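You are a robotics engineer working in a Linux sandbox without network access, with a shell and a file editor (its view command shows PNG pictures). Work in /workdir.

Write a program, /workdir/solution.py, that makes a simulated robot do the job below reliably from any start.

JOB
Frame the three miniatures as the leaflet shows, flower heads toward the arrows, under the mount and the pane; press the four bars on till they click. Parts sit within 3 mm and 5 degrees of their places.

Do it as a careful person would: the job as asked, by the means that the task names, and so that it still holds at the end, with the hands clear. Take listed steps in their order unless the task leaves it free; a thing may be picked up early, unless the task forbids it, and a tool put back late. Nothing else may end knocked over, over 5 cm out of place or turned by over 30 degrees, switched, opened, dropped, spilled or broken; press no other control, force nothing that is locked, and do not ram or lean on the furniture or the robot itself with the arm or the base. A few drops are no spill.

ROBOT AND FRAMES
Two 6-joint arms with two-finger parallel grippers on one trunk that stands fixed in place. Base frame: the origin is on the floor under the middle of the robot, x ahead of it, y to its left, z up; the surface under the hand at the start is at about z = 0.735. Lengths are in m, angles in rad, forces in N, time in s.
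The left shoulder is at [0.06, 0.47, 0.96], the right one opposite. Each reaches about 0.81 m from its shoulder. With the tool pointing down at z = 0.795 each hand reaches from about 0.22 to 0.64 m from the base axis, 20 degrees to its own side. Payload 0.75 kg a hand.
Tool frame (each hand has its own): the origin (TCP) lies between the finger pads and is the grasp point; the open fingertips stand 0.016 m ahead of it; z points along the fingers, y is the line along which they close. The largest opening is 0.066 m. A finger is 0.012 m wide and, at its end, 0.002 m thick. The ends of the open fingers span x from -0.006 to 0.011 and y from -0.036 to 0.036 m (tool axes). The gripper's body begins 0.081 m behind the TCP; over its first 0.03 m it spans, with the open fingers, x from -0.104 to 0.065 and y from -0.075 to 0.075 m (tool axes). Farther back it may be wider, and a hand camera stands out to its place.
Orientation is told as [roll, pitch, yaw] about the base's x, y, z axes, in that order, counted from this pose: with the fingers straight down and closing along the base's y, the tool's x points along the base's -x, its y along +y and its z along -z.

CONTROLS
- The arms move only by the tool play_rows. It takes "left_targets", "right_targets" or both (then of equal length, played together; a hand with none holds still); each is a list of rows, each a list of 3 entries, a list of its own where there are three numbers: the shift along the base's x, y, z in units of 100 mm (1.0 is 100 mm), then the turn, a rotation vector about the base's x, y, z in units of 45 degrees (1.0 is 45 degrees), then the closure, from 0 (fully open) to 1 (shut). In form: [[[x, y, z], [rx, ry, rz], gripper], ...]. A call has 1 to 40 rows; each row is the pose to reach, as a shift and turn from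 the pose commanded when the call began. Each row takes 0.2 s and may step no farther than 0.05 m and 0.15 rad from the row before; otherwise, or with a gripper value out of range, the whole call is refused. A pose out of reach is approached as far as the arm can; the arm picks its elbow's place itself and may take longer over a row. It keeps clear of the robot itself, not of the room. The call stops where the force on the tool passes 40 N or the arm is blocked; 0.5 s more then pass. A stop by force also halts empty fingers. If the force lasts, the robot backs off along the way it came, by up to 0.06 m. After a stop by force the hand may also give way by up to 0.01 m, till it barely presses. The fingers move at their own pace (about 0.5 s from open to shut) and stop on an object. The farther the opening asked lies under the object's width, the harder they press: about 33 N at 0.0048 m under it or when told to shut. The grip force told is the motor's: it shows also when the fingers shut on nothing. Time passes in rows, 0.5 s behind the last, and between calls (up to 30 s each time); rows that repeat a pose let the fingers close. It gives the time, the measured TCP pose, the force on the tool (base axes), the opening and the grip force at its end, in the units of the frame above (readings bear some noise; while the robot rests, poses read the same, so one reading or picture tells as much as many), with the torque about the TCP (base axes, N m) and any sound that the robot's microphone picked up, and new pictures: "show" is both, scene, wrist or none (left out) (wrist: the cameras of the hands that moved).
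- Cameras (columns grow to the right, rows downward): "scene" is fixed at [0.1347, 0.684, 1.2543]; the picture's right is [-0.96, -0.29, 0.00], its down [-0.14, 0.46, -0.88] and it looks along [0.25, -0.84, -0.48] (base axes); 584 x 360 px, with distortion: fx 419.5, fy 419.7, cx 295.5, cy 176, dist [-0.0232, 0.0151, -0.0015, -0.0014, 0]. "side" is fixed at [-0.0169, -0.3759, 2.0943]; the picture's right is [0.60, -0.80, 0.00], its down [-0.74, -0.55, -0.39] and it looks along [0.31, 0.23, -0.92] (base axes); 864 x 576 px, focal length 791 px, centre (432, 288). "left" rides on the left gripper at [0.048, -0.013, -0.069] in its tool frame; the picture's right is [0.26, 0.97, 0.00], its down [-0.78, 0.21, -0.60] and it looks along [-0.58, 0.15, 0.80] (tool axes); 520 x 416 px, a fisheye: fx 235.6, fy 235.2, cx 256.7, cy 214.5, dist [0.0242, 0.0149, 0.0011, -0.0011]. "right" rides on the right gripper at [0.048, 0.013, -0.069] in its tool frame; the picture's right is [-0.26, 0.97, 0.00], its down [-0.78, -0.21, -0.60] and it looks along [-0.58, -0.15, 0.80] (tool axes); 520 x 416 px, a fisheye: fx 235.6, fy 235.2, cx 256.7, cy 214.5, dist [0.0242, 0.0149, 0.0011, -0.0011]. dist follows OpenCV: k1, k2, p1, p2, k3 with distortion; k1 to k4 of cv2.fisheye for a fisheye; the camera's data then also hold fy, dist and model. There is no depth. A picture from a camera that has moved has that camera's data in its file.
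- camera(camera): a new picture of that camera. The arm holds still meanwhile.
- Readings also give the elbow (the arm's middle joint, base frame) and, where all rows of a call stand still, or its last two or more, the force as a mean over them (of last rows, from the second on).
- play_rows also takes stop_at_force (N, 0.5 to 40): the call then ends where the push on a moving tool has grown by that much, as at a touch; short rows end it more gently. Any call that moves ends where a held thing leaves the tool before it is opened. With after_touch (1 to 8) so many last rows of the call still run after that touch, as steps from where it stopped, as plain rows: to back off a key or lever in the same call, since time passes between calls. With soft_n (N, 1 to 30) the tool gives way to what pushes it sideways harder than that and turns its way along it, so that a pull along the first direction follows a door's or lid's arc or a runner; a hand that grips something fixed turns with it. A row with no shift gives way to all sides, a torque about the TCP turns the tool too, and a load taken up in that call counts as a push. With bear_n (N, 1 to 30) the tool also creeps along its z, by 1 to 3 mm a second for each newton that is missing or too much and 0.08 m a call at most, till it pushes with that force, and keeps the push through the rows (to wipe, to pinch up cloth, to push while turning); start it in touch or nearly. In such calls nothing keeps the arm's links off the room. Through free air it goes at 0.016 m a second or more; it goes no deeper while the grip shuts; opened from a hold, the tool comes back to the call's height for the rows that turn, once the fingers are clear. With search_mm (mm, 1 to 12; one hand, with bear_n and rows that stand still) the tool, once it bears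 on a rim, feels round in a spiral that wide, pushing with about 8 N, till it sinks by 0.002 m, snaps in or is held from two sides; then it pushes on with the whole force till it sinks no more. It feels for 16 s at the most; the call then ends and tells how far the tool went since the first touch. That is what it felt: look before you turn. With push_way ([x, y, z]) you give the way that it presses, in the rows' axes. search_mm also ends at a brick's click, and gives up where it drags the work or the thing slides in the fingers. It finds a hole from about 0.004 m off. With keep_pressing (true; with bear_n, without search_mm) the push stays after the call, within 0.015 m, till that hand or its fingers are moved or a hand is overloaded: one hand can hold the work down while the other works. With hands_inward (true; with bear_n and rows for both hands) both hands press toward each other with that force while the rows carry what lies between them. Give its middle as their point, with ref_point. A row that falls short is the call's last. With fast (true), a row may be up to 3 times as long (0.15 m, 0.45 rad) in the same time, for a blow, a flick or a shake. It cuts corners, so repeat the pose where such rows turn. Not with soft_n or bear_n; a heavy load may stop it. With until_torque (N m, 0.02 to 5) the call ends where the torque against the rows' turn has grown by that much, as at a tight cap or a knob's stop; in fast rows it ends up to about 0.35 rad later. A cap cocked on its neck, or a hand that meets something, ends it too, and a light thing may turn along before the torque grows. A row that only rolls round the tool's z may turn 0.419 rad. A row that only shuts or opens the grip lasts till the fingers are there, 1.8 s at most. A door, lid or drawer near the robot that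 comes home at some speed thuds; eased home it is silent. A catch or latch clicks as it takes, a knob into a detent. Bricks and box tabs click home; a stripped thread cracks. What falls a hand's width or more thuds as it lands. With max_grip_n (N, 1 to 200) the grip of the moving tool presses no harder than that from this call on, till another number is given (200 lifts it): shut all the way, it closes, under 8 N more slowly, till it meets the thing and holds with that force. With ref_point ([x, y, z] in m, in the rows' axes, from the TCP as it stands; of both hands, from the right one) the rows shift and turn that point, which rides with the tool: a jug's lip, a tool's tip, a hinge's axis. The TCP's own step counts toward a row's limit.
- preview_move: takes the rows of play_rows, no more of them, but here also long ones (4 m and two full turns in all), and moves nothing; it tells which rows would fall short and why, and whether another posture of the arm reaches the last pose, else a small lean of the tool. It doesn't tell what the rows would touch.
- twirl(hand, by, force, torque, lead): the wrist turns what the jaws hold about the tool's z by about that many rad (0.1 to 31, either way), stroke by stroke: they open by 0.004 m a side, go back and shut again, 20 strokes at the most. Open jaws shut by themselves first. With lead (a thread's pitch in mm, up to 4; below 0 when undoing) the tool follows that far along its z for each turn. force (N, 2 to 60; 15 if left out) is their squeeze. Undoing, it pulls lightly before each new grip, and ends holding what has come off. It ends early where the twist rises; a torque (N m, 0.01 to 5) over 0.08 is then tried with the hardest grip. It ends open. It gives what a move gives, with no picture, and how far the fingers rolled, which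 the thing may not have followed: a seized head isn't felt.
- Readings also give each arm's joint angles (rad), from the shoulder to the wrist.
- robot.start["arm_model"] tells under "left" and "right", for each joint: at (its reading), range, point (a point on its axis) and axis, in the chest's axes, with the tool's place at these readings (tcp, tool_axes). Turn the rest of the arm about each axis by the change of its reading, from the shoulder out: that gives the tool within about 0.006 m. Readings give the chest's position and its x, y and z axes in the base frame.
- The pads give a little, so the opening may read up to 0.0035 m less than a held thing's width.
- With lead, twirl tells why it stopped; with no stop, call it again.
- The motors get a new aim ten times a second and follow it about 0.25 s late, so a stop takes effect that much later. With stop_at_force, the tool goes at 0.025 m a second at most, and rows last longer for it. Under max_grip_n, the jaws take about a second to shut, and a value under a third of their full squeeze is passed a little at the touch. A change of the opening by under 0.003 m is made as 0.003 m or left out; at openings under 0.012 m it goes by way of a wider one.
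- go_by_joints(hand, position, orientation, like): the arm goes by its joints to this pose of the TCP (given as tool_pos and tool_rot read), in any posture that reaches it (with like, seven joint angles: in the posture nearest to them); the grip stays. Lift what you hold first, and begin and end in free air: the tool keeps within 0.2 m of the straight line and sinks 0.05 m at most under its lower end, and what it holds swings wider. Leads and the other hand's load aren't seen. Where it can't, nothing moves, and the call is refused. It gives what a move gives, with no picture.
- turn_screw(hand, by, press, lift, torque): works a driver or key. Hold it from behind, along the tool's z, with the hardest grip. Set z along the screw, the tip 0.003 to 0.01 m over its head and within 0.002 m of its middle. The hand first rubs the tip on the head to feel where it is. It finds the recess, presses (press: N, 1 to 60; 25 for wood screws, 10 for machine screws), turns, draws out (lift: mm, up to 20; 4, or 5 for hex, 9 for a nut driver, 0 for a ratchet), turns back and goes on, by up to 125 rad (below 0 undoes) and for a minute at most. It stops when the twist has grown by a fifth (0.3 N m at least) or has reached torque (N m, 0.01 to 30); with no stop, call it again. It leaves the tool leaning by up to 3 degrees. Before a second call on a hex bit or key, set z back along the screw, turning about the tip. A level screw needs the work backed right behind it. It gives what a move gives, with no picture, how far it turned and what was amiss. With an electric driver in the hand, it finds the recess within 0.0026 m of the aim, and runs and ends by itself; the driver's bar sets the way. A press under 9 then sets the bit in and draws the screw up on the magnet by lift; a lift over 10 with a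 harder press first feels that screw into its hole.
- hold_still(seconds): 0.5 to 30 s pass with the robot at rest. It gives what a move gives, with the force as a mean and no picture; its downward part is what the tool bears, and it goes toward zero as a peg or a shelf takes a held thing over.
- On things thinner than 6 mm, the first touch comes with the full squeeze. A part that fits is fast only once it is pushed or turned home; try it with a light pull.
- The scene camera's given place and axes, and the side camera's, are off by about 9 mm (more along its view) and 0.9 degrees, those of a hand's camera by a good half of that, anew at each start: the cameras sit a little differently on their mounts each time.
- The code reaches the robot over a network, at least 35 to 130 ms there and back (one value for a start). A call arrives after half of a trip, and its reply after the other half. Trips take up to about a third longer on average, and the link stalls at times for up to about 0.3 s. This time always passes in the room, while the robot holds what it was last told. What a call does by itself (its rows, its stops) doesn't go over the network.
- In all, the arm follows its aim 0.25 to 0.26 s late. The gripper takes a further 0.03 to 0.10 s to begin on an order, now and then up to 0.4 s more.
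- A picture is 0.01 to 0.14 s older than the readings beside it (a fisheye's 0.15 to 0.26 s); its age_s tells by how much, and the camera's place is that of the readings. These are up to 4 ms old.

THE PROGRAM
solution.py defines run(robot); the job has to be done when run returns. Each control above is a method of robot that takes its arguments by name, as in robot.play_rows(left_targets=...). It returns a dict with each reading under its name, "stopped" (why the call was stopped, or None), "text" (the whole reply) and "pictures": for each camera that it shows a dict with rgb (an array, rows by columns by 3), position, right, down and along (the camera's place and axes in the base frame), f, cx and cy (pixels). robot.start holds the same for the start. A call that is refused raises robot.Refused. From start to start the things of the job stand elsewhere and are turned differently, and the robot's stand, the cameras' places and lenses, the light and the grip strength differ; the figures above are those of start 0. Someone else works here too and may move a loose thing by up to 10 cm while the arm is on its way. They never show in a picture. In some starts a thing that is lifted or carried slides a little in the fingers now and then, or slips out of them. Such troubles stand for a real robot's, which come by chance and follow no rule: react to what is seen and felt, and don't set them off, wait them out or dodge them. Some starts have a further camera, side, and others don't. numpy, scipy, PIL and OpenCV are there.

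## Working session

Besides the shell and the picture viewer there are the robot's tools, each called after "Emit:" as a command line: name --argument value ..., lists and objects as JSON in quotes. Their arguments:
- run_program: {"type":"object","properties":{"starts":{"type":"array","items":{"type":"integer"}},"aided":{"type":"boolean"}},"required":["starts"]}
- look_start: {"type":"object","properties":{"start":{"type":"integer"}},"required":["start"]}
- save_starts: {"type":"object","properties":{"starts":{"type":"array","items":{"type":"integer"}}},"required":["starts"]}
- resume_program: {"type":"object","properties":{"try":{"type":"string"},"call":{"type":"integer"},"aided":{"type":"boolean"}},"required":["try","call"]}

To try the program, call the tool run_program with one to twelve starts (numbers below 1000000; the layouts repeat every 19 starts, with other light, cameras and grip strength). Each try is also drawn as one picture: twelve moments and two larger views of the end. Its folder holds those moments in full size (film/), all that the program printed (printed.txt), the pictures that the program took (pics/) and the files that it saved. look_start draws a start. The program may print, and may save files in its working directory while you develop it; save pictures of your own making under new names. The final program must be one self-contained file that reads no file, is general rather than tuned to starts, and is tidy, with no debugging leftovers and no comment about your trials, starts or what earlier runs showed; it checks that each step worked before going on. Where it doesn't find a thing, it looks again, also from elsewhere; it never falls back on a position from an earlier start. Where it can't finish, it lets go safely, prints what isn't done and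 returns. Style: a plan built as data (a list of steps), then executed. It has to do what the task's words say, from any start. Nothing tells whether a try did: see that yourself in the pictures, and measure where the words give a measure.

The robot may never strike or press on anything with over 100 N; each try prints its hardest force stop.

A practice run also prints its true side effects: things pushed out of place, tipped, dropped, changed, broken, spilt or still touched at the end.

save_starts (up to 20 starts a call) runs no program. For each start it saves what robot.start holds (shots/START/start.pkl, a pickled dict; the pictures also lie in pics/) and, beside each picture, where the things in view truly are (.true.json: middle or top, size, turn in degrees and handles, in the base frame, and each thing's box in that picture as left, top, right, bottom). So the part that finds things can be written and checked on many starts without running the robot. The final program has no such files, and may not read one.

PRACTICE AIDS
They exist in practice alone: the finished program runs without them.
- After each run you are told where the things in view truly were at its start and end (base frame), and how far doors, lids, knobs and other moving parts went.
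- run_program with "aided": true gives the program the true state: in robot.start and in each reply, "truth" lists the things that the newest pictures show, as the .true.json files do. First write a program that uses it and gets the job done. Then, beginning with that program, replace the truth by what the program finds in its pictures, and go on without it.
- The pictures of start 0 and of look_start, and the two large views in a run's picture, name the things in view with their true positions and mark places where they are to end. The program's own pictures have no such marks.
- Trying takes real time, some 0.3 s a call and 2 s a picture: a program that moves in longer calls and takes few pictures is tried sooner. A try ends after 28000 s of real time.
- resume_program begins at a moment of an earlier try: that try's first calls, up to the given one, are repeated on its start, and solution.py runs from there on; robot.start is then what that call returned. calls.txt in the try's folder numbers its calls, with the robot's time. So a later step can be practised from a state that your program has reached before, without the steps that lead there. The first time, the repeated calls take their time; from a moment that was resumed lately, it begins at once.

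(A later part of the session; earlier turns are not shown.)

```bash
cd /workdir; cat src/e_scene.py src/f_things.py src/g_move.py
```

```text
# ---------------------------------------------------------------- what is known about the scene

TABLE = 0.735
TRUNK = trunk_shape()


@dataclass(eq=False)
class Thing:
    """A thing and its pose: in the base frame, or in the frame of the hand or thing that holds it.

    `rest` is its pose when it lies over the base's origin, `slack` how far its height and tilts may differ
    from that, and `turns` the yaws to look for. To be known in a picture, the share `whole` of its edges
    has to be in sight, and the share `sure` of these has to be found. To be followed, `enough` have to be.
    """
    name: str
    shape: Shape
    rest: np.ndarray = None
    slack: tuple = (0.3, 0.1, 0.1)
    turns: tuple = (-180, 0)
    whole: float = 0.8
    sure: float = 0.6
    enough: float = 0.55
    least: float = 3.0
    pose: np.ndarray = None
    holder: object = None
    slot: slice = None
    lost_at: np.ndarray = None

    def now(self):
        return self.holder.now() @ self.pose if self.holder else self.pose

    def error_rates(self):
        return np.eye(6)

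    def lying(self, shift_mm, yaw_deg):
        """The covariance of the pose of the thing, lying about a place and a yaw."""
        height, roll, pitch = self.slack
        return spread([shift_mm, shift_mm, height], [roll, pitch, yaw_deg], inv(pose(axes=self.rest[:3, :3])))

    def recognised(self, view, fit, sides):
        """The thing's pose in the camera if it is what its shape was fitted to, otherwise None."""
        ends = [view.ends(self.shape, fit.pose, axis) for axis in (X_AXIS, Y_AXIS)]
        alike = (sides[:4] > 0.55).sum() >= 3 if self.shape.plain or self.shape.glassy else sides[4] > 0.72
        return fit.pose if alike and np.min(ends) >= 0 else None

    def confirmed(self, view, fits):
        """Whether the fits to a close picture bear out that the thing lies where it is thought to."""
        return self in fits


class Scene:
    """A Kalman filter over the things' poses and over the errors of the arms' readings."""

    def __init__(self):
        self.doubt = np.zeros((0, 0))
        self.things, self.hands = [], []

    def enrol(self, doubt):
        self.doubt = block_diag(self.doubt, doubt)
        return slice(len(self.doubt) - len(doubt), len(self.doubt))

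    def put(self, thing, at, doubt, holder=None):
        """Sets a thing's pose anew, whatever was known of it before."""
        if thing not in self.things:
            self.things.append(thing)
        thing.pose, thing.holder, thing.slot = at, holder, thing.slot or self.enrol(doubt)
        self.doubt[thing.slot] = self.doubt[:, thing.slot] = 0
        self.loosen(thing, doubt)

    def forget(self, thing):
        self.things = self.besides(thing)

    def loosen(self, thing, doubt):
        self.doubt[thing.slot, thing.slot] += doubt

    def sight(self, hand, thing):
        """A thing's pose in a hand's camera, and the rates of that pose with the filter's values."""
        rates = np.zeros((6, len(self.doubt)))
        at = thing.now()
        for body, sign in ((thing, 1), (hand, -1)):
            while body:
                rates[:, body.slot] += sign * adjoint(inv(at) @ body.now()) @ body.error_rates()
                body = body.holder
        return inv(hand.camera()) @ at, rates

    def besides(self, *things):
        return [other for other in self.things if other not in things]

    def hiders(self, hand, thing):
        into = inv(hand.camera())
        return [(other.shape, into @ other.now()) for other in self.besides(thing)
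                if not (other.shape.glassy or other.shape.plain)]

    def match(self, hand, view, thing, extra=0, start=None):
        """Fits a thing to a picture. Gives the fit, and a function that takes it into the filter."""
        expected, rates = self.sight(hand, thing)
        doubt = rates @ self.doubt @ rates.T + spread(0.15, 0.1) + extra
        fit = view.fit(thing.shape, expected, doubt, self.hiders(hand, thing), thing.least, start)

        def accept():
            self.loosen(thing, extra)
            gain = self.doubt @ rates.T @ inv(doubt)
            self.doubt -= gain @ (doubt - inv(inv(doubt) + fit.information)) @ gain.T
            self.doubt = (self.doubt + self.doubt.T) / 2
            self.correct(gain @ six_of(inv(expected) @ fit.pose))
        return fit, accept

    def correct(self, change):
        for thing in self.things:
            thing.pose = thing.pose @ motion(change[thing.slot])
        for hand in self.hands:
            hand.errors += change[hand.slot]
            self.doubt[hand.slot, hand.slot][:6, :6] += np.eye(6) * (0.04 * norm(change[hand.slot][:6])) ** 2

    def track(self, hand, view, thing, leeway=None):
        """Takes a picture of a thing into the filter, with some leeway if that fits better. Gives the fit, if any.

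        The pictures of a held thing are all alike, so they count only where they show a change.
        """
        fit, accept = self.match(hand, view, thing)
        if leeway is not None:
            wide, accept_wide = self.match(hand, view, thing, leeway)
            if wide.merit > 1.1 * fit.merit + 1:
                fit, accept = wide, accept_wide
        if fit.found < 10 or fit.share < thing.enough:
            return None
        if thing.holder is not hand:
            accept()
        elif fit.offset(self.sight(hand, thing)[0]) > 0.35:
            doubt = self.doubt[thing.slot, thing.slot].copy()
            accept()
            self.put(thing, thing.pose, doubt, hand)
        return fit

    def discover(self, hand, view, thing, low, high):
        """Searches a picture for a thing that lies somewhere on a part of the table. Tells whether it was found."""
        camera, free, fits = hand.camera(), copy.copy(view), []
        for other in self.things:
            if thing not in (other, other.holder) and not other.shape.plain:
                free.clear = free.clear & ~view.lens.covered(carry(inv(camera) @ other.now(), other.shape.hull), 0)
        yaws = np.arange(*np.array(thing.turns) * DEG, min(8 * DEG, 4.5 * MM / thing.shape.size[0]))
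        for at in free.scan(thing.shape, camera, thing.rest, yaws, low, high):
            self.put(thing, at, thing.lying(6, 4))
            fit = self.match(hand, view, thing)[0]
            whole = free.shows(view.project(carry(fit.pose, thing.shape.points))).mean()
            if whole > thing.whole and fit.share > thing.sure:
                fits.append((fit, view.sides(thing.shape, fit.pose, self.hiders(hand, thing))))
        for fit, sides in sorted(fits, key=lambda pair: -pair[0].merit):
            at = thing.recognised(view, fit, sides)
            if at is not None:
                seen = camera @ at
                self.put(thing, flat(*seen[:2, 3], 0, yaw_of(seen)) @ thing.rest, thing.lying(100, 30))
                self.match(hand, view, thing, start=at)[1]()
                return True
        self.forget(thing)
        return False


class Hand:
    """An arm with its camera, and where its tool truly is.

    The errors of its readings are six joint offsets, a shift of the shoulder, and a small rest
    at the tool that changes as the arm moves.
    """
    REST = spread(0.6, 0.25)
    holder = None

    def __init__(self, robot, scene, side):
        self.robot, self.scene, self.side = robot, scene, side
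        self.arm = Arm(robot, side)
        self.chain = self.arm.chain
        self.lens = Lens(robot.start["pictures"][side], self.arm.read)
        self.calibrated = self.lens.calibrate(robot.start["pictures"][side]["rgb"], self.arm.opening)
        self.errors = np.zeros(15)
        self.slot = scene.enrol(block_diag(np.diag((np.r_[20, 8, 8, 30, 35, 55, 3, 3, 3] * 1e-3) ** 2), self.REST))
        self.last_look, self.shunned = self.arm.read, []
        scene.hands.append(self)

    def now(self):
        tool = self.chain.forward(self.arm.angles + self.errors[:6])[0]
        return pose(self.errors[6:9]) @ tool @ motion(self.errors[9:])

    def camera(self):
        return self.now() @ self.lens.mount

    def error_rates(self):
        tool, rates = self.chain.forward(self.arm.angles + self.errors[:6])
        return np.hstack([np.kron(np.eye(2), tool[:3, :3].T) @ np.hstack([rates, np.eye(6, 3)]), np.eye(6)])

    def angles_for(self, goal, near=None):
        near = self.arm.angles if near is None else near
        goal = pose(-self.errors[6:9]) @ goal @ inv(motion(self.errors[9:]))
        return self.chain.inverse(goal, near + self.errors[:6]) - self.errors[:6]

    def can_take(self, goal, opening):
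        """Whether the tool can stand at this pose, with the joints clear of their stops and the hand of the trunk."""
        angles = self.angles_for(goal, self.chain.posture(goal))
        tool = pose(self.errors[6:9]) @ self.chain.forward(angles + self.errors[:6])[0]
        gripper = carry(self.chain.forward(angles)[0], np.vstack(gripper_points(opening)))
        return (norm(gap(tool, goal)[:3]) < 5 * MM and self.chain.room(angles) > 0.02 and angles[4] > 0.25
                and TRUNK.distance(gripper).min() > 6 * MM)

    def load(self):
        return next((thing for thing in self.scene.things if thing.holder is self), None)

    def bulk(self):
        """Points on the gripper and on what it holds, in the tool's frame."""
        load = self.load()
        return np.vstack([*gripper_points(FULL_OPENING), *([carry(load.pose, load.shape.hull)] if load else [])])

    def picture(self):
        reply = self.robot.camera(camera=self.side)
        self.arm.snaps += "snap" in reply["text"]
        return self.view_of(reply["pictures"][self.side])

    def view_of(self, picture):
        step = gap(self.last_look, self.arm.read)
        kept = np.exp(-0.01 - norm(step[:3]) / 0.3 - norm(step[3:]) / 1.5)
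        rest, doubt = slice(self.slot.stop - 6, self.slot.stop), self.scene.doubt
        self.errors[9:] *= kept
        doubt[rest] *= kept
        doubt[:, rest] *= kept
        doubt[rest, rest] += (1 - kept ** 2) * self.REST
        self.last_look = self.arm.read
        self.calibrated = self.calibrated or self.lens.calibrate(picture["rgb"], self.arm.opening)
        return View(self.lens, picture["rgb"], self.arm.opening)
# ---------------------------------------------------------------- the things of the job

LEANS = np.arange(-20, 36, 5) * DEG
HALF_TURN = flat(0, 0, 0, np.pi)


class Frame(Thing):
    def confirmed(self, view, fits):
        """What lies in the frame hides many of its edges, but is evidence, too."""
        shares = [fit.share for thing, fit in fits.items() if self in (thing, thing.holder) and fit.found > 25]
        return max(shares, default=0) > 0.65


class Leaflet(Thing):
    def hues(self, view, at):
        """For each window of the drawing from above, how much it shows of each flower's hue."""
        inks = [view.ink(at @ pose(window), 5 * MM)[1].mean(0) for window in DRAWN_WINDOWS]
        return np.array(inks) @ np.array(list(FLOWER_HUES.values())).T

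    def recognised(self, view, fit, sides):
        index, likeness = view.likenesses(self.shape, fit.pose, ())
        drawn = self.shape.outline @ DARK > 0
        found = (likeness[drawn[index]] > 0.7).sum() / drawn.sum()
        return fit.pose if fit.error < 0.36 and sides[2] > 0.5 and found > 0.7 else None


@dataclass(eq=False)
class Part(Thing):
    """A thing that goes into the frame.

    `seats` are its places there, `rim` is how deep it sinks into them, and `proud` how far it then still
    stands above them. It is `seated` once it was seen there, and `fast` once it was felt flat or heard to click.
    """
    seats: tuple = ()
    rim: float = 0.0
    proud: float = 0.0
    seated: bool = False
    fast: bool = False
    stands = ()
    rolls = (0,)

    def holds(self):
        """Where the jaws may close on it: awkwardness, yaw, offset along the jaws, height of the fingertips."""
        raise NotImplementedError

    def confirmed(self, view, fits):
        return self in fits and min(view.ends(self.shape, fits[self].pose, X_AXIS)) >= 0

    def misfit(self, target):
        """How far its lower corners lie from a target's: the most sideways, the least and the most in height."""
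        offsets = carry(inv(target) @ self.now(), self.shape.corners) - self.shape.corners
        return np.abs(offsets[:, :2]).max(), offsets[:, 2].min(), offsets[:, 2].max()

    def grips(self):
        """The tool's poses in the part's frame, and how awkward each is."""
        grips, costs = [], []
        for (cost, yaw, offset, tips), flip, lean in itertools.product(self.holds(), (0, np.pi), LEANS):
            axes = leaning_down(yaw + flip, lean)
            place = carry(flat(0, 0, 0, yaw), [offset, 0, tips + 5 * MM * abs(np.sin(lean))])
            grips.append(pose(place - axes @ FINGERTIPS, axes))
            costs.append(cost + (lean / (20 * DEG if lean > 0 else 10 * DEG)) ** 2)
        return np.array(grips), np.array(costs)

    def rolled(self, grips, roll):
        """Grips turned about the part's length, with the lower fingertip about as high as before."""
        return pose(Z_AXIS * abs(np.sin(roll)) * (self.opening / 2 - 4 * MM), turn(X_AXIS * roll)) @ grips

    @property
    def width(self):
        return 2 * self.shape.size[1]

    @property
    def opening(self):
        return min(self.width + 12 * MM, FULL_OPENING)


class Miniature(Part):
    stands = MINIATURE_STANDS

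    def holds(self):
        return [((offset / 8) ** 2, yaw, offset * MM, 1.2 * MM) for yaw in (0, np.pi / 2) for offset in (-6, -3, 0, 3, 6)]

    def recognised(self, view, fit, sides):
        points, ink = view.ink(fit.pose @ pose(self.shape.size * Z_AXIS), 18 * MM)
        heads = {colour: np.maximum(ink @ hue - 0.6 * norm(ink, axis=1), 0) for colour, hue in FLOWER_HUES.items()}
        colour = max(heads, key=lambda colour: heads[colour].sum())
        if sides.min() < 0.6 or not self.name.startswith(colour) or heads[colour].mean() < 0.006:
            return None
        u, v, _ = heads[colour] @ points
        return fit.pose @ flat(0, 0, 0, np.round(np.arctan2(-u, v) / (90 * DEG)) * 90 * DEG)

    def confirmed(self, view, fits):
        if self not in fits or not view.shows(view.project(carry(fits[self].pose, 0.8 * self.shape.hull))).all():
            return self in fits
        at = self.recognised(view, fits[self], np.ones(5))
        return at is not None and np.allclose(at, fits[self].pose)


class Sheet(Part):
    stands = SHEET_STANDS

    def holds(self):
        deep = [(abs(notch) / 40 + (offset / 8) ** 2, 0, (notch + offset) * MM, -3 * MM)
                for notch in (-60, 0, 60) for offset in (-6, -3, 0, 3, 6)]
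        return deep + [(12 + abs(notch) / 3, 0, notch * MM, 0) for notch in (-60, 0, 60)]


class Bar(Part):
    rolls = np.arange(-15, 16, 5) * DEG

    def holds(self):
        farthest = 0.7 * self.shape.size[0] - 12 * MM
        return [((offset / (0.6 * self.shape.size[0])) ** 2, 0, offset, 3 * MM)
                for offset in np.linspace(-farthest, farthest, 7)]

    def recognised(self, view, fit, sides):
        flanked = sides[2:4].min() > 0.25 and sides[2:4].max() > 0.85 and sides[4] > 0.78
        return fit.pose if flanked and min(view.ends(self.shape, fit.pose, X_AXIS)) > 0 else None


class Kit:
    """Everything that lies on the table."""

    def __init__(self):
        def lying(height):
            return flat(0, 0, TABLE + height * MM)

        def either_way(*seats):
            return tuple(seat @ flip for seat in seats for flip in (np.eye(4), HALF_TURN))

        self.table = Thing("table", table_shape(), lying(0))
        self.trunk = Thing("trunk", TRUNK, np.eye(4))
        self.frame = Frame("frame", frame_shape(), lying(0), turns=(-150, -30), whole=0.7, sure=0.88, enough=0.45)
        self.leaflet = Leaflet("leaflet", leaflet_shape(), lying(1) @ pose(axes=turn(X_AXIS * 75.5 * DEG)), (1, 1, 0.2),
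                               (-105, -75), whole=0.6, sure=0.7)
        self.boards = [Thing(f"{which} board", board_shape(), lying(0), whole=0.7, sure=0.8) for which in ("one", "other")]
        self.miniatures = [Miniature(f"{colour} miniature", miniature_shape(), lying(7), (7, 3, 3), (-135, -45),
                                     whole=0.95, sure=0.85, rim=5.6 * MM) for colour in FLOWER_HUES]
        self.mount = Sheet("mount", mount_shape(), lying(9), (7, 3, 2), sure=0.75,
                           seats=either_way(flat(0, 0, 19.8 * MM)), rim=5.2 * MM)
        self.pane = Sheet("pane", pane_shape(), lying(9), (7, 3, 2), sure=0.5, enough=0.5, least=1.0,
                          seats=either_way(flat(0, 0, 21.8 * MM)), rim=3.2 * MM, proud=3 * MM)
        long_seats = either_way(*(flat(0, v * MM, 25 * MM) for v in (37, -37)))
        short_seats = either_way(*(flat(u * MM, 0, 25 * MM, np.pi / 2) for u in (102, -102)))
        self.long_bars = [Bar(f"{which} long bar", bar_shape(112.4), lying(3), (4, 8, 2), seats=long_seats,
                              rim=6 * MM, proud=1.5 * MM) for which in ("first", "second")]
        self.short_bars = [Bar(f"{which} short bar", bar_shape(26), lying(3), (4, 8, 8), whole=0.9, seats=short_seats,
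                               rim=6 * MM, proud=1.5 * MM) for which in ("first", "second")]
        self.front = np.inf
        self.bars = self.long_bars + self.short_bars
        self.parts = [self.mount, *self.miniatures, *self.bars, self.pane]
# ---------------------------------------------------------------- paths

CRUISE = TABLE + 0.07
LONGEST_REACH = 0.587


def distances(points, things, farthest=0.03):
    """How far each point lies from the nearest of the things, up to a limit."""
    least = np.full(points.shape[:-1], farthest)
    for thing in things:
        local = carry(inv(thing.now()), points)
        near = ((local > thing.shape.hull[0] - farthest) & (local < thing.shape.hull[-1] + farthest)).all(-1)
        least[near] = np.minimum(least[near], thing.shape.distance(local[near]))
    return least


def joint_path(hand, tools, angles):
    path = [angles]
    for tool in tools:
        path.append(hand.angles_for(tool, path[-1]))
    return path[1:]


def line(start, goal, step=0.02):
    way = gap(start, goal)
    count = max(2, int(max(norm(way[:3]) / step, norm(way[3:]) / 0.12)) + 1)
    return [moved(start, way * k / count) for k in range(1, count + 1)]


def arc(chain, start, goal, bulge, long_way):
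    """Poses along an arc round the shoulder that bulges along x, with the hand spinning the short or the long way."""
    ends = []
    for tool in (start, goal):
        wrist = chain.wrist(tool) - chain.shoulder
        ends.append(np.array([np.hypot(*wrist[:2]), np.arctan2(wrist[1], wrist[0]), wrist[2], heading(tool)]))
    leans = [turn(-Z_AXIS * heading(tool)) @ tool[:3, :3] for tool in (start, goal)]
    lean = turn_of(leans[1] @ leans[0].T)
    way = ends[1] - ends[0]
    way[3] = wrapped(way[3]) - long_way * np.copysign(2 * np.pi, wrapped(way[3]))
    length = norm(way[:3] * [1, 0.6, 1]) + 3 * abs(bulge)
    count = int(max(length / 0.04, np.hypot(way[3], norm(lean)) / 0.13)) + 2
    tools = []
    for share in np.arange(1, count + 1) / count:
        radius, bearing, height, yaw = ends[0] + share * way
        axes = turn(Z_AXIS * yaw) @ turn(lean * share) @ leans[0]
        ahead = radius * np.cos(bearing) + bulge * np.sin(np.pi * share) ** 0.6
        wrist = chain.shoulder + [ahead, radius * np.sin(bearing), height]
        tools.append(pose(wrist + chain.hand_length * axes[:, 2], axes))
    return np.array(tools)


def flight(hand, goal):
    """The joint path up, over and down to a pose that keeps clearest of the things. None if there is none."""
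    start, bulk, obstacles = hand.now(), hand.bulk(), hand.scene.besides(hand.load())
    over = [raised(tool, max(0, CRUISE - carry(tool, bulk)[:, 2].min())) for tool in (start, goal)]
    rise = line(start, over[0]) if over[0][2, 3] > start[2, 3] + 2 * MM else []
    fall = line(over[1], goal) if over[1][2, 3] > goal[2, 3] + 2 * MM else []
    options = []
    for bulge, long_way in itertools.product((0, -0.04, 0.04, -0.09, 0.09, -0.15), (False, True)):
        tools = arc(hand.chain, *over, bulge, long_way)
        room = distances(carry_all(tools, bulk), obstacles).min(1)
        reach = norm(hand.chain.wrist(tools) - hand.chain.shoulder, axis=1)
        if room.min() > min(0.004, room[0] - MM, room[-1] - MM) and reach.max() < LONGEST_REACH + 0.012:
            options.append((len(tools) + (np.maximum(0.025 - room, 0) ** 2).sum() / 0.005 ** 2, tools))
    for _, tools in sorted(options, key=lambda option: option[0]):
        path = joint_path(hand, [*rise, *tools, *fall], hand.arm.angles)
        if all(hand.chain.room(angles) > 0 for angles in path[len(rise):]):
            return path
    return None
```

```bash
cd /workdir; cat src/h_plan.py src/i_skills.py
```

```text
# ---------------------------------------------------------------- choosing hands, grips and resting places

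LEG_COST = 10.0
TOUCH_OPENING = 4 * MM


@dataclass
class Leg:
    """One carry of a part: by which hand, in which grip, and to which pose on which thing."""
    hand: Hand
    grip: np.ndarray
    support: Thing
    place: np.ndarray

    def target(self):
        return self.support.now() @ self.place


def strain(hand, wrists):
    """A cost for how far the arm has to stretch; endless beyond its reach."""
    reach = norm(wrists - hand.chain.shoulder, axis=-1)
    return np.where(reach > LONGEST_REACH, np.inf, (np.maximum(reach - 0.52, 0) / 0.03) ** 2)


def hindrance(tools, opening, things):
    """A cost for how near the gripper comes to the things; endless where it would run into them."""
    fingers, body = (carry_all(tools, points) for points in gripper_points(opening))
    by_fingers, by_body = distances(fingers + 2 * MM * Z_AXIS, things).min(-1), distances(body, things).min(-1)
    cost = np.interp(by_fingers / MM, (-2, 0, 0.8, 2, 3), (120, 14, 4, 1, 0))
    cost += (np.maximum(20 * MM - by_body, 0) / (6 * MM)) ** 2
    return np.where((by_fingers < -2 * MM) | (by_body < 8 * MM), np.inf, cost)


def mistrust(hand, tools):
    """A cost for poses like those where this hand was in trouble."""
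    cost = np.zeros(len(tools))
    for tool in hand.shunned:
        near = norm(tools[:, :2, 3] - tool[:2, 3], axis=1) < 0.03
        cost += 6 * near * np.exp(-(norm(tools[:, :3, :3] - tool[:3, :3], axis=(1, 2)) / 0.25) ** 2)
    return cost


def free_places(scene, kit, part):
    """The level places on the table or on a board that have room for a part."""
    others, cell = scene.besides(part, kit.table, kit.trunk), 5 * MM
    grid = lattice(np.arange(0.1, 0.8, cell), np.arange(-0.7, 0.7, cell), [TABLE])[:, :, 0]
    level = np.where(distances(grid + 3 * MM * Z_AXIS, others) < 2 * MM, 6 * MM, 0)
    level[(distances(grid + 14 * MM * Z_AXIS, others) < 7 * MM) | (grid[..., 0] < kit.front)] = np.nan
    places = np.array([flat(x, y, TABLE, yaw) for x, y, yaw in itertools.product(
        np.arange(0.26, 0.6, 0.02), np.arange(-0.3, 0.31, 0.02), np.arange(8) * np.pi / 4)])
    footprint = lattice(*(np.linspace(-half, half, int(half / cell) + 2) for half in part.shape.size[:2] + 6 * MM), [0])
    cells = np.rint((carry_all(places, footprint.reshape(-1, 3)) - grid[0, 0]) / cell).astype(int)
    heights = level[cells[..., 0], cells[..., 1]]
    return [(kit.table, inv(kit.table.now()) @ raised(place, height[0]))
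            for place, height in zip(places, heights) if np.ptp(height) == 0]


def resting_places(scene, kit, part):
    """Where a part can be put down and taken anew: on the free stands and, but for a sheet, on level places."""
    others = [other for other in kit.parts if other in scene.besides(part)]
    stands = [(board, stand) for board in kit.boards if board in scene.things and len(board.shape.boxes) > 1
              for stand in part.stands if distances(carry(board.now() @ stand, part.shape.points), others).min() > 4 * MM]
    return stands if isinstance(part, Sheet) else stands + free_places(scene, kit, part)


def cheapest_chain(cost, awkward, final):
    """The cheapest chain of up to three legs from place 0 to a final place, given a cost for each place and hold.

    Gives its cost and its legs as (from, hold, to).
    """
    to_go, choices = np.where(final, 0, np.inf), []
    for _ in range(3):
        onward = cost + to_go[:, None]
        totals = cost + onward.min(0) + awkward + LEG_COST
        choices.append((totals.argmin(1), onward.argmin(0)))
        to_go = np.where(final, 0, totals.min(1))
    place, chain = 0, []
    for holds, ends in reversed(choices):
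        if not final[place]:
            chain.append((place, holds[place], ends[holds[place]]))
            place = chain[-1][2]
    return to_go[0], chain


def effort(hands, tools, opening, things):
    """For each hand, a cost for taking each of the tool's poses."""
    return hindrance(tools, opening, things) + [strain(hand, hand.chain.wrist(tools)) + mistrust(hand, tools) for hand in hands]


def route(scene, part, goals, rests=()):
    """The cost and the first leg of the easiest way to one of the goals, by way of resting places if need be."""
    places, hands, others = [(part, np.eye(4)), *goals, *rests], scene.hands, scene.besides(part)
    poses = np.array([support.now() @ place for support, place in places])
    final = np.isin(np.arange(len(places)), 1 + np.arange(len(goals)))
    grips, awkward = part.grips()
    held = part.holder in hands
    if held:
        grips, awkward = np.vstack([grips, [inv(part.pose)]]), np.r_[awkward, 3]
    cost = np.stack([strain(hand, carry_all(poses, hand.chain.wrist(grips))) for hand in hands], 1)
    if held:
        cost[0], rolls = np.inf, np.zeros(cost.shape[1:])
        cost[0, hands.index(part.holder), -1] = -3
    else:
        rolled = np.array([effort(hands, poses[0] @ part.rolled(grips, roll), part.opening, others) + (roll / (4 * DEG)) ** 2
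                           for roll in part.rolls])
        cost[0], rolls = rolled.min(0), np.take(part.rolls, rolled.argmin(0))
    weighed, tried = {0}, {(0, side, len(grips) - 1) for side in (0, 1) if held}

    def grip_at(place, side, grip):
        return part.rolled(grips[grip], rolls[side, grip] * (place == 0))

    while True:
        total, chain = cheapest_chain(cost.reshape(len(places), -1), np.tile(awkward, len(hands)), final)
        if np.isinf(total):
            return total, None
        stops = [(place, *divmod(hold, len(grips))) for start, hold, end in chain for place in (start, end)]
        unweighed = {stop[0] for stop in stops} - weighed
        if unweighed:
            for place in unweighed:
                cost[place] = effort(hands, poses[place] @ grips, part.opening, others)
            weighed |= unweighed
        elif tried.issuperset(stops):
            return total, Leg(hands[stops[0][1]], grip_at(*stops[0]), *places[stops[1][0]])
        else:
            for stop in set(stops) - tried:
                if not hands[stop[1]].can_take(poses[stop[0]] @ grip_at(*stop), part.opening):
                    cost[stop] = np.inf
            tried.update(stops)


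def touching(point, axes):
    """The tool's pose with the lowest edge of its shut fingertips at a point."""
    return pose(point - axes @ (FINGERTIPS + X_AXIS * np.clip(-40 * MM * axes[2, 0], -5 * MM, 5 * MM)), axes)


def best_touch(scene, points):
    """The hand, and the tool's axes, that suit best to push down on some points with the shut fingertips."""
    turns = np.array(list(itertools.product(np.arange(12) * 30 * DEG, LEANS[LEANS >= 0])))
    axes = np.array([leaning_down(*angles) for angles in turns])
    tools = np.array([[touching(point, each) for each in axes] for point in points])
    cost = np.max([effort(scene.hands, raised(each, 5 * MM), TOUCH_OPENING, scene.things) for each in tools], 0)
    cost += (turns[:, 1] / (12 * DEG)) ** 2
    for side, hand in enumerate(scene.hands):
        cost[side] += 0.3 * norm(axes - hand.now()[:3, :3], axis=(1, 2)) + 3 * norm(points[0] - hand.now()[:3, 3])
    for side, k in zip(*np.unravel_index(np.argsort(cost, None), cost.shape)):
        if cost[side, k] < np.inf and all(scene.hands[side].can_take(tool, TOUCH_OPENING) for tool in tools[:, k]):
            return scene.hands[side], axes[k]
    return None, None
# ---------------------------------------------------------------- skills

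TIP_POINTS = FINGERTIPS + np.array([(20, 0, 0), (-10, 17, 0), (-10, -17, 0)]) * MM


class Trouble(Exception):
    """Something did not go as meant; the step may be tried again."""


class Worker:
    """Looks, moves, picks, lays and presses."""

    def __init__(self, robot):
        self.scene, self.kit = Scene(), Kit()
        self.hands = [Hand(robot, self.scene, side) for side in ("left", "right")]
        for fixed in (self.kit.table, self.kit.trunk):
            self.scene.put(fixed, fixed.rest, spread(0.01, 0.01))

    def look(self, hand, *loose):
        """Takes a picture and follows the things in it, of which some may have moved. Gives it and their fits."""
        view, fits, load = hand.picture(), {}, hand.load()
        for thing in sorted(self.scene.things, key=lambda thing: (thing is not load, -len(thing.shape.boxes))):
            if len(thing.shape.points) and norm(gap(thing.now(), hand.now())[:3]) < 0.4:
                leeway = thing.lying(5, 3) if thing in loose else None
                if thing is load:
                    leeway = spread([4, 0.2, 4], [1, 8, 1], inv(load.pose) @ pose(FINGERTIPS))
                fits[thing] = self.scene.track(hand, view, thing, leeway)
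        return view, {thing: fit for thing, fit in fits.items() if fit}

    def lose(self, thing, reason):
        thing.lost_at = thing.now()
        self.scene.forget(thing)
        raise Trouble(f"the {thing.name} {reason}")

    def confirm(self, hand, thing):
        """Looks whether a thing is still in its place. One that was missed and then found there again is believed."""
        view, fits = self.look(hand, thing)
        believed = thing.lost_at is not None and norm(gap(thing.lost_at, thing.now())[:3]) < 8 * MM
        invisible = not len(thing.shape.points) or (thing.shape.glassy and thing.holder is self.kit.frame)
        if not (believed or invisible or thing.confirmed(view, fits)):
            self.lose(thing, "is not where it was")

    def go(self, hand, path, free=True):
        arrived, part = hand.arm.follow(path, free), hand.load()
        reason = hand.arm.reply["stopped"] or "it could not reach its goal"
        if part and not arrived:
            self.jaws(hand, 0)
        if part and hand.arm.opening < part.width - 6 * MM:
            self.lose(part, f"slipped out of the {hand.side} hand")
        if not arrived:
            hand.shunned.append(hand.chain.forward(path[-1] + hand.errors[:6])[0])
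            raise Trouble(f"the {hand.side} hand stopped: {reason}")

    def steer(self, hand, goal, free=True):
        self.go(hand, joint_path(hand, line(hand.now(), goal), hand.arm.angles), free)

    def fly(self, hand, goal):
        path = flight(hand, goal)
        if path is None:
            hand.shunned.append(goal)
            raise Trouble(f"the {hand.side} hand has no clear way to its goal")
        self.go(hand, path)

    def park(self, hand):
        goal = pose((0.3, np.copysign(0.52, hand.chain.shoulder[1]), 0.92), leaning_down(0))
        if norm(gap(hand.now(), goal)[:3]) > 0.05:
            self.fly(hand, goal)

    def travel(self, hand, goal, opening=None):
        """Takes the other hand out of the way and this one to a pose, setting empty jaws on the way."""
        self.park(next(other for other in self.hands if other is not hand))
        if opening is not None and not hand.load():
            hand.arm.closure = 1 - opening / FULL_OPENING
        self.fly(hand, goal)

    def jaws(self, hand, opening):
        hand.arm.closure = 1 - opening / FULL_OPENING
        hand.arm.play([hand.arm.aim])

    def nudge(self, hand, goal, points, free=True):
        """A small move by the joints that promise the least error at some points that ride with the tool.

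        A joint that slides comes to rest a little off, the more so after a very short slide.
        """
        tool, rates = hand.now(), hand.error_rates()[:, :6]
        weights = np.array([1, 1, 0.5])
        rows = np.vstack([weights[:, None] * (tool[:3, :3] @ (rates[:3] + np.cross(rates[3:].T, point).T))
                          for point in points] + [0.08 * tool[:3, :3] @ rates[3:]])
        wanted = np.r_[((carry(goal, points) - carry(tool, points)) * weights).ravel(), 0.08 * gap(tool, goal)[3:]]
        options = []
        for chosen in itertools.product((0, 1), repeat=6):
            if any(chosen):
                step = np.linalg.lstsq(rows * chosen, wanted, rcond=1e-6)[0] * chosen
                slip = np.interp(np.abs(step), [0.001, 0.005], [0.0025, 0.0012]) * chosen
                options.append((norm(wanted - rows @ step) ** 2 + norm(rows * slip) ** 2, step))
        self.go(hand, [hand.arm.angles + min(options, key=lambda option: option[0])[1]], free)

    def settle(self, hand, goal, points, sideways, upward, free=True):
        """Nudges the tool until some points that ride with it are near their goal. Tells whether they were at once."""
        for count in range(8):
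            off = np.abs(carry(goal, points) - carry(hand.now(), points))
            if off[:, :2].max() < sideways and off[:, 2].max() < upward:
                break
            self.nudge(hand, goal, points, free)
        return count == 0

    def pick(self, part, leg):
        hand, planned = leg.hand, part.now()

        def over(height):
            return raised(part.now() @ leg.grip, height)

        top = part.shape.size[2] - carry(leg.grip, FINGERTIPS)[2] + 5 * MM * abs(leg.grip[2, 0])
        points = carry(inv(leg.grip), part.shape.corners.clip(-0.05, 0.05))
        self.travel(hand, over(0.075), part.opening)
        for height in (top + 0.02, top + 0.005):
            self.confirm(hand, part)
            change = gap(planned, part.now())
            if norm(change[:3]) > 0.015 or norm(change[3:]) > 8 * DEG:
                raise Trouble(f"the {part.name} lies otherwise than it seemed from afar")
            self.steer(hand, over(height))
        for height, upward in ((top + 0.004, 1.5 * MM), (0, 0.7 * MM), (0, 1 * MM)):
            self.settle(hand, over(height), points, 1.2 * MM, upward, free=height > 0)
            self.look(hand)
        self.jaws(hand, 0)
        if abs(hand.arm.opening - part.width + 1.5 * MM) > 3.5 * MM + 10 * MM * abs(leg.grip[2, 1]):
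            self.jaws(hand, part.opening)
            hand.shunned.append(hand.now())
            self.lose(part, "was not caught by the jaws")
        held = inv(hand.now()) @ part.now()
        held[1, 3] -= carry(held, part.shape.size * Z_AXIS / 2)[1]
        roll = abs(leg.grip[2, 1]) / DEG
        self.scene.put(part, held, spread([0.8, 0.3, 0.8 + roll / 10], [0.8 + roll / 2, 1, 1], inv(held) @ pose(FINGERTIPS)), hand)
        self.look(hand)
        self.steer(hand, raised(hand.now(), 0.03))
        self.look(hand)

    def lay(self, part, leg):
        hand, framed = leg.hand, leg.support is self.kit.frame
        rim, proud, play = (part.rim, part.proud, 0.5 * MM) if framed else (0, 0, 2.5 * MM)

        def over(height):
            return raised(leg.target(), height) @ inv(part.pose)

        def corners():
            return carry(part.pose, part.shape.corners)

        self.travel(hand, over(rim + 0.04))
        for height in (rim + 0.014, None):
            self.confirm(hand, leg.support)
            slide = six_of(pose(-FINGERTIPS) @ part.pose @ leg.grip @ pose(FINGERTIPS))
            if norm(slide[:3]) > 2.5 * MM or norm(slide[3:]) > 5 * DEG:
                raise Trouble(f"the {part.name} slid in the jaws")
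            if height:
                self.steer(hand, over(height))
        for _ in range(3):
            for _ in range(3):
                self.settle(hand, over(rim + 0.0025), corners(), play, 1.3 * MM)
                self.look(hand)
                if part.misfit(leg.target())[0] < 1.4 * play:
                    break
            for _ in range(4):
                lowest = part.misfit(leg.target())[1]
                self.nudge(hand, over(max(lowest - 4 * MM, proud - MM)), corners(), free=False)
                self.scene.loosen(self.kit.frame, spread([0.2, 0.2, 0], [0, 0, 0.1]))
                self.look(hand, leg.support)
                if part.misfit(leg.target())[2] < proud + 1.2 * MM:
                    return
            if part.misfit(leg.target())[2] < proud + 2 * MM:
                return

    def release(self, part, leg):
        """Opens the jaws, rises and looks how the part lies."""
        hand = leg.hand
        self.jaws(hand, min(part.opening, part.width + 8 * MM))
        at = inv(leg.target()) @ part.now()
        self.scene.put(part, leg.place @ flat(*at[:2, 3], 0, yaw_of(at)), spread([0.7, 0.7, 2], [2, 1.5, 1]), leg.support)
        self.steer(hand, raised(hand.now(), 0.035))
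        self.confirm(hand, part)

    def put_down(self, part):
        leg = route(self.scene, part, resting_places(self.scene, self.kit, part))[1]
        if leg is None:
            raise Trouble(f"there is no place to put the {part.name} down")
        self.lay(part, leg)
        self.release(part, leg)

    def toucher(self, thing, points):
        hand, axes = best_touch(self.scene, carry(thing.now(), points))
        if hand is None:
            raise Trouble(f"no hand reaches the {thing.name}")
        return hand, axes

    def touch(self, hand, axes, thing, point):
        """Sets the shut fingertips down lightly on a point of the frame or of a thing in it. Gives their height."""
        def over(height):
            return raised(touching(carry(thing.now(), point), axes), height)

        self.travel(hand, over(0.04), TOUCH_OPENING)
        self.confirm(hand, self.kit.frame)
        self.steer(hand, over(0.014))
        self.look(hand)
        self.settle(hand, over(0.006), TIP_POINTS, 1.2 * MM, 1.5 * MM)
        for height in (0.002, -0.002, -0.004):
            self.nudge(hand, over(height), TIP_POINTS, free=False)
        return carry(hand.now(), FINGERTIPS)[2] - self.kit.frame.now()[2, 3]

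    def rub(self, hand, shifts):
        """Moves the fingertips along a level track while they bear on what they touch."""
        start = raised(hand.now(), -4 * MM)
        for shift in shifts:
            self.steer(hand, pose(shift) @ start, free=False)

    def lift_off(self, hand):
        self.steer(hand, raised(hand.now(), 0.035))
        self.scene.loosen(self.kit.frame, spread([1, 1, 0], [0, 0, 0.5]))
        self.confirm(hand, self.kit.frame)
```

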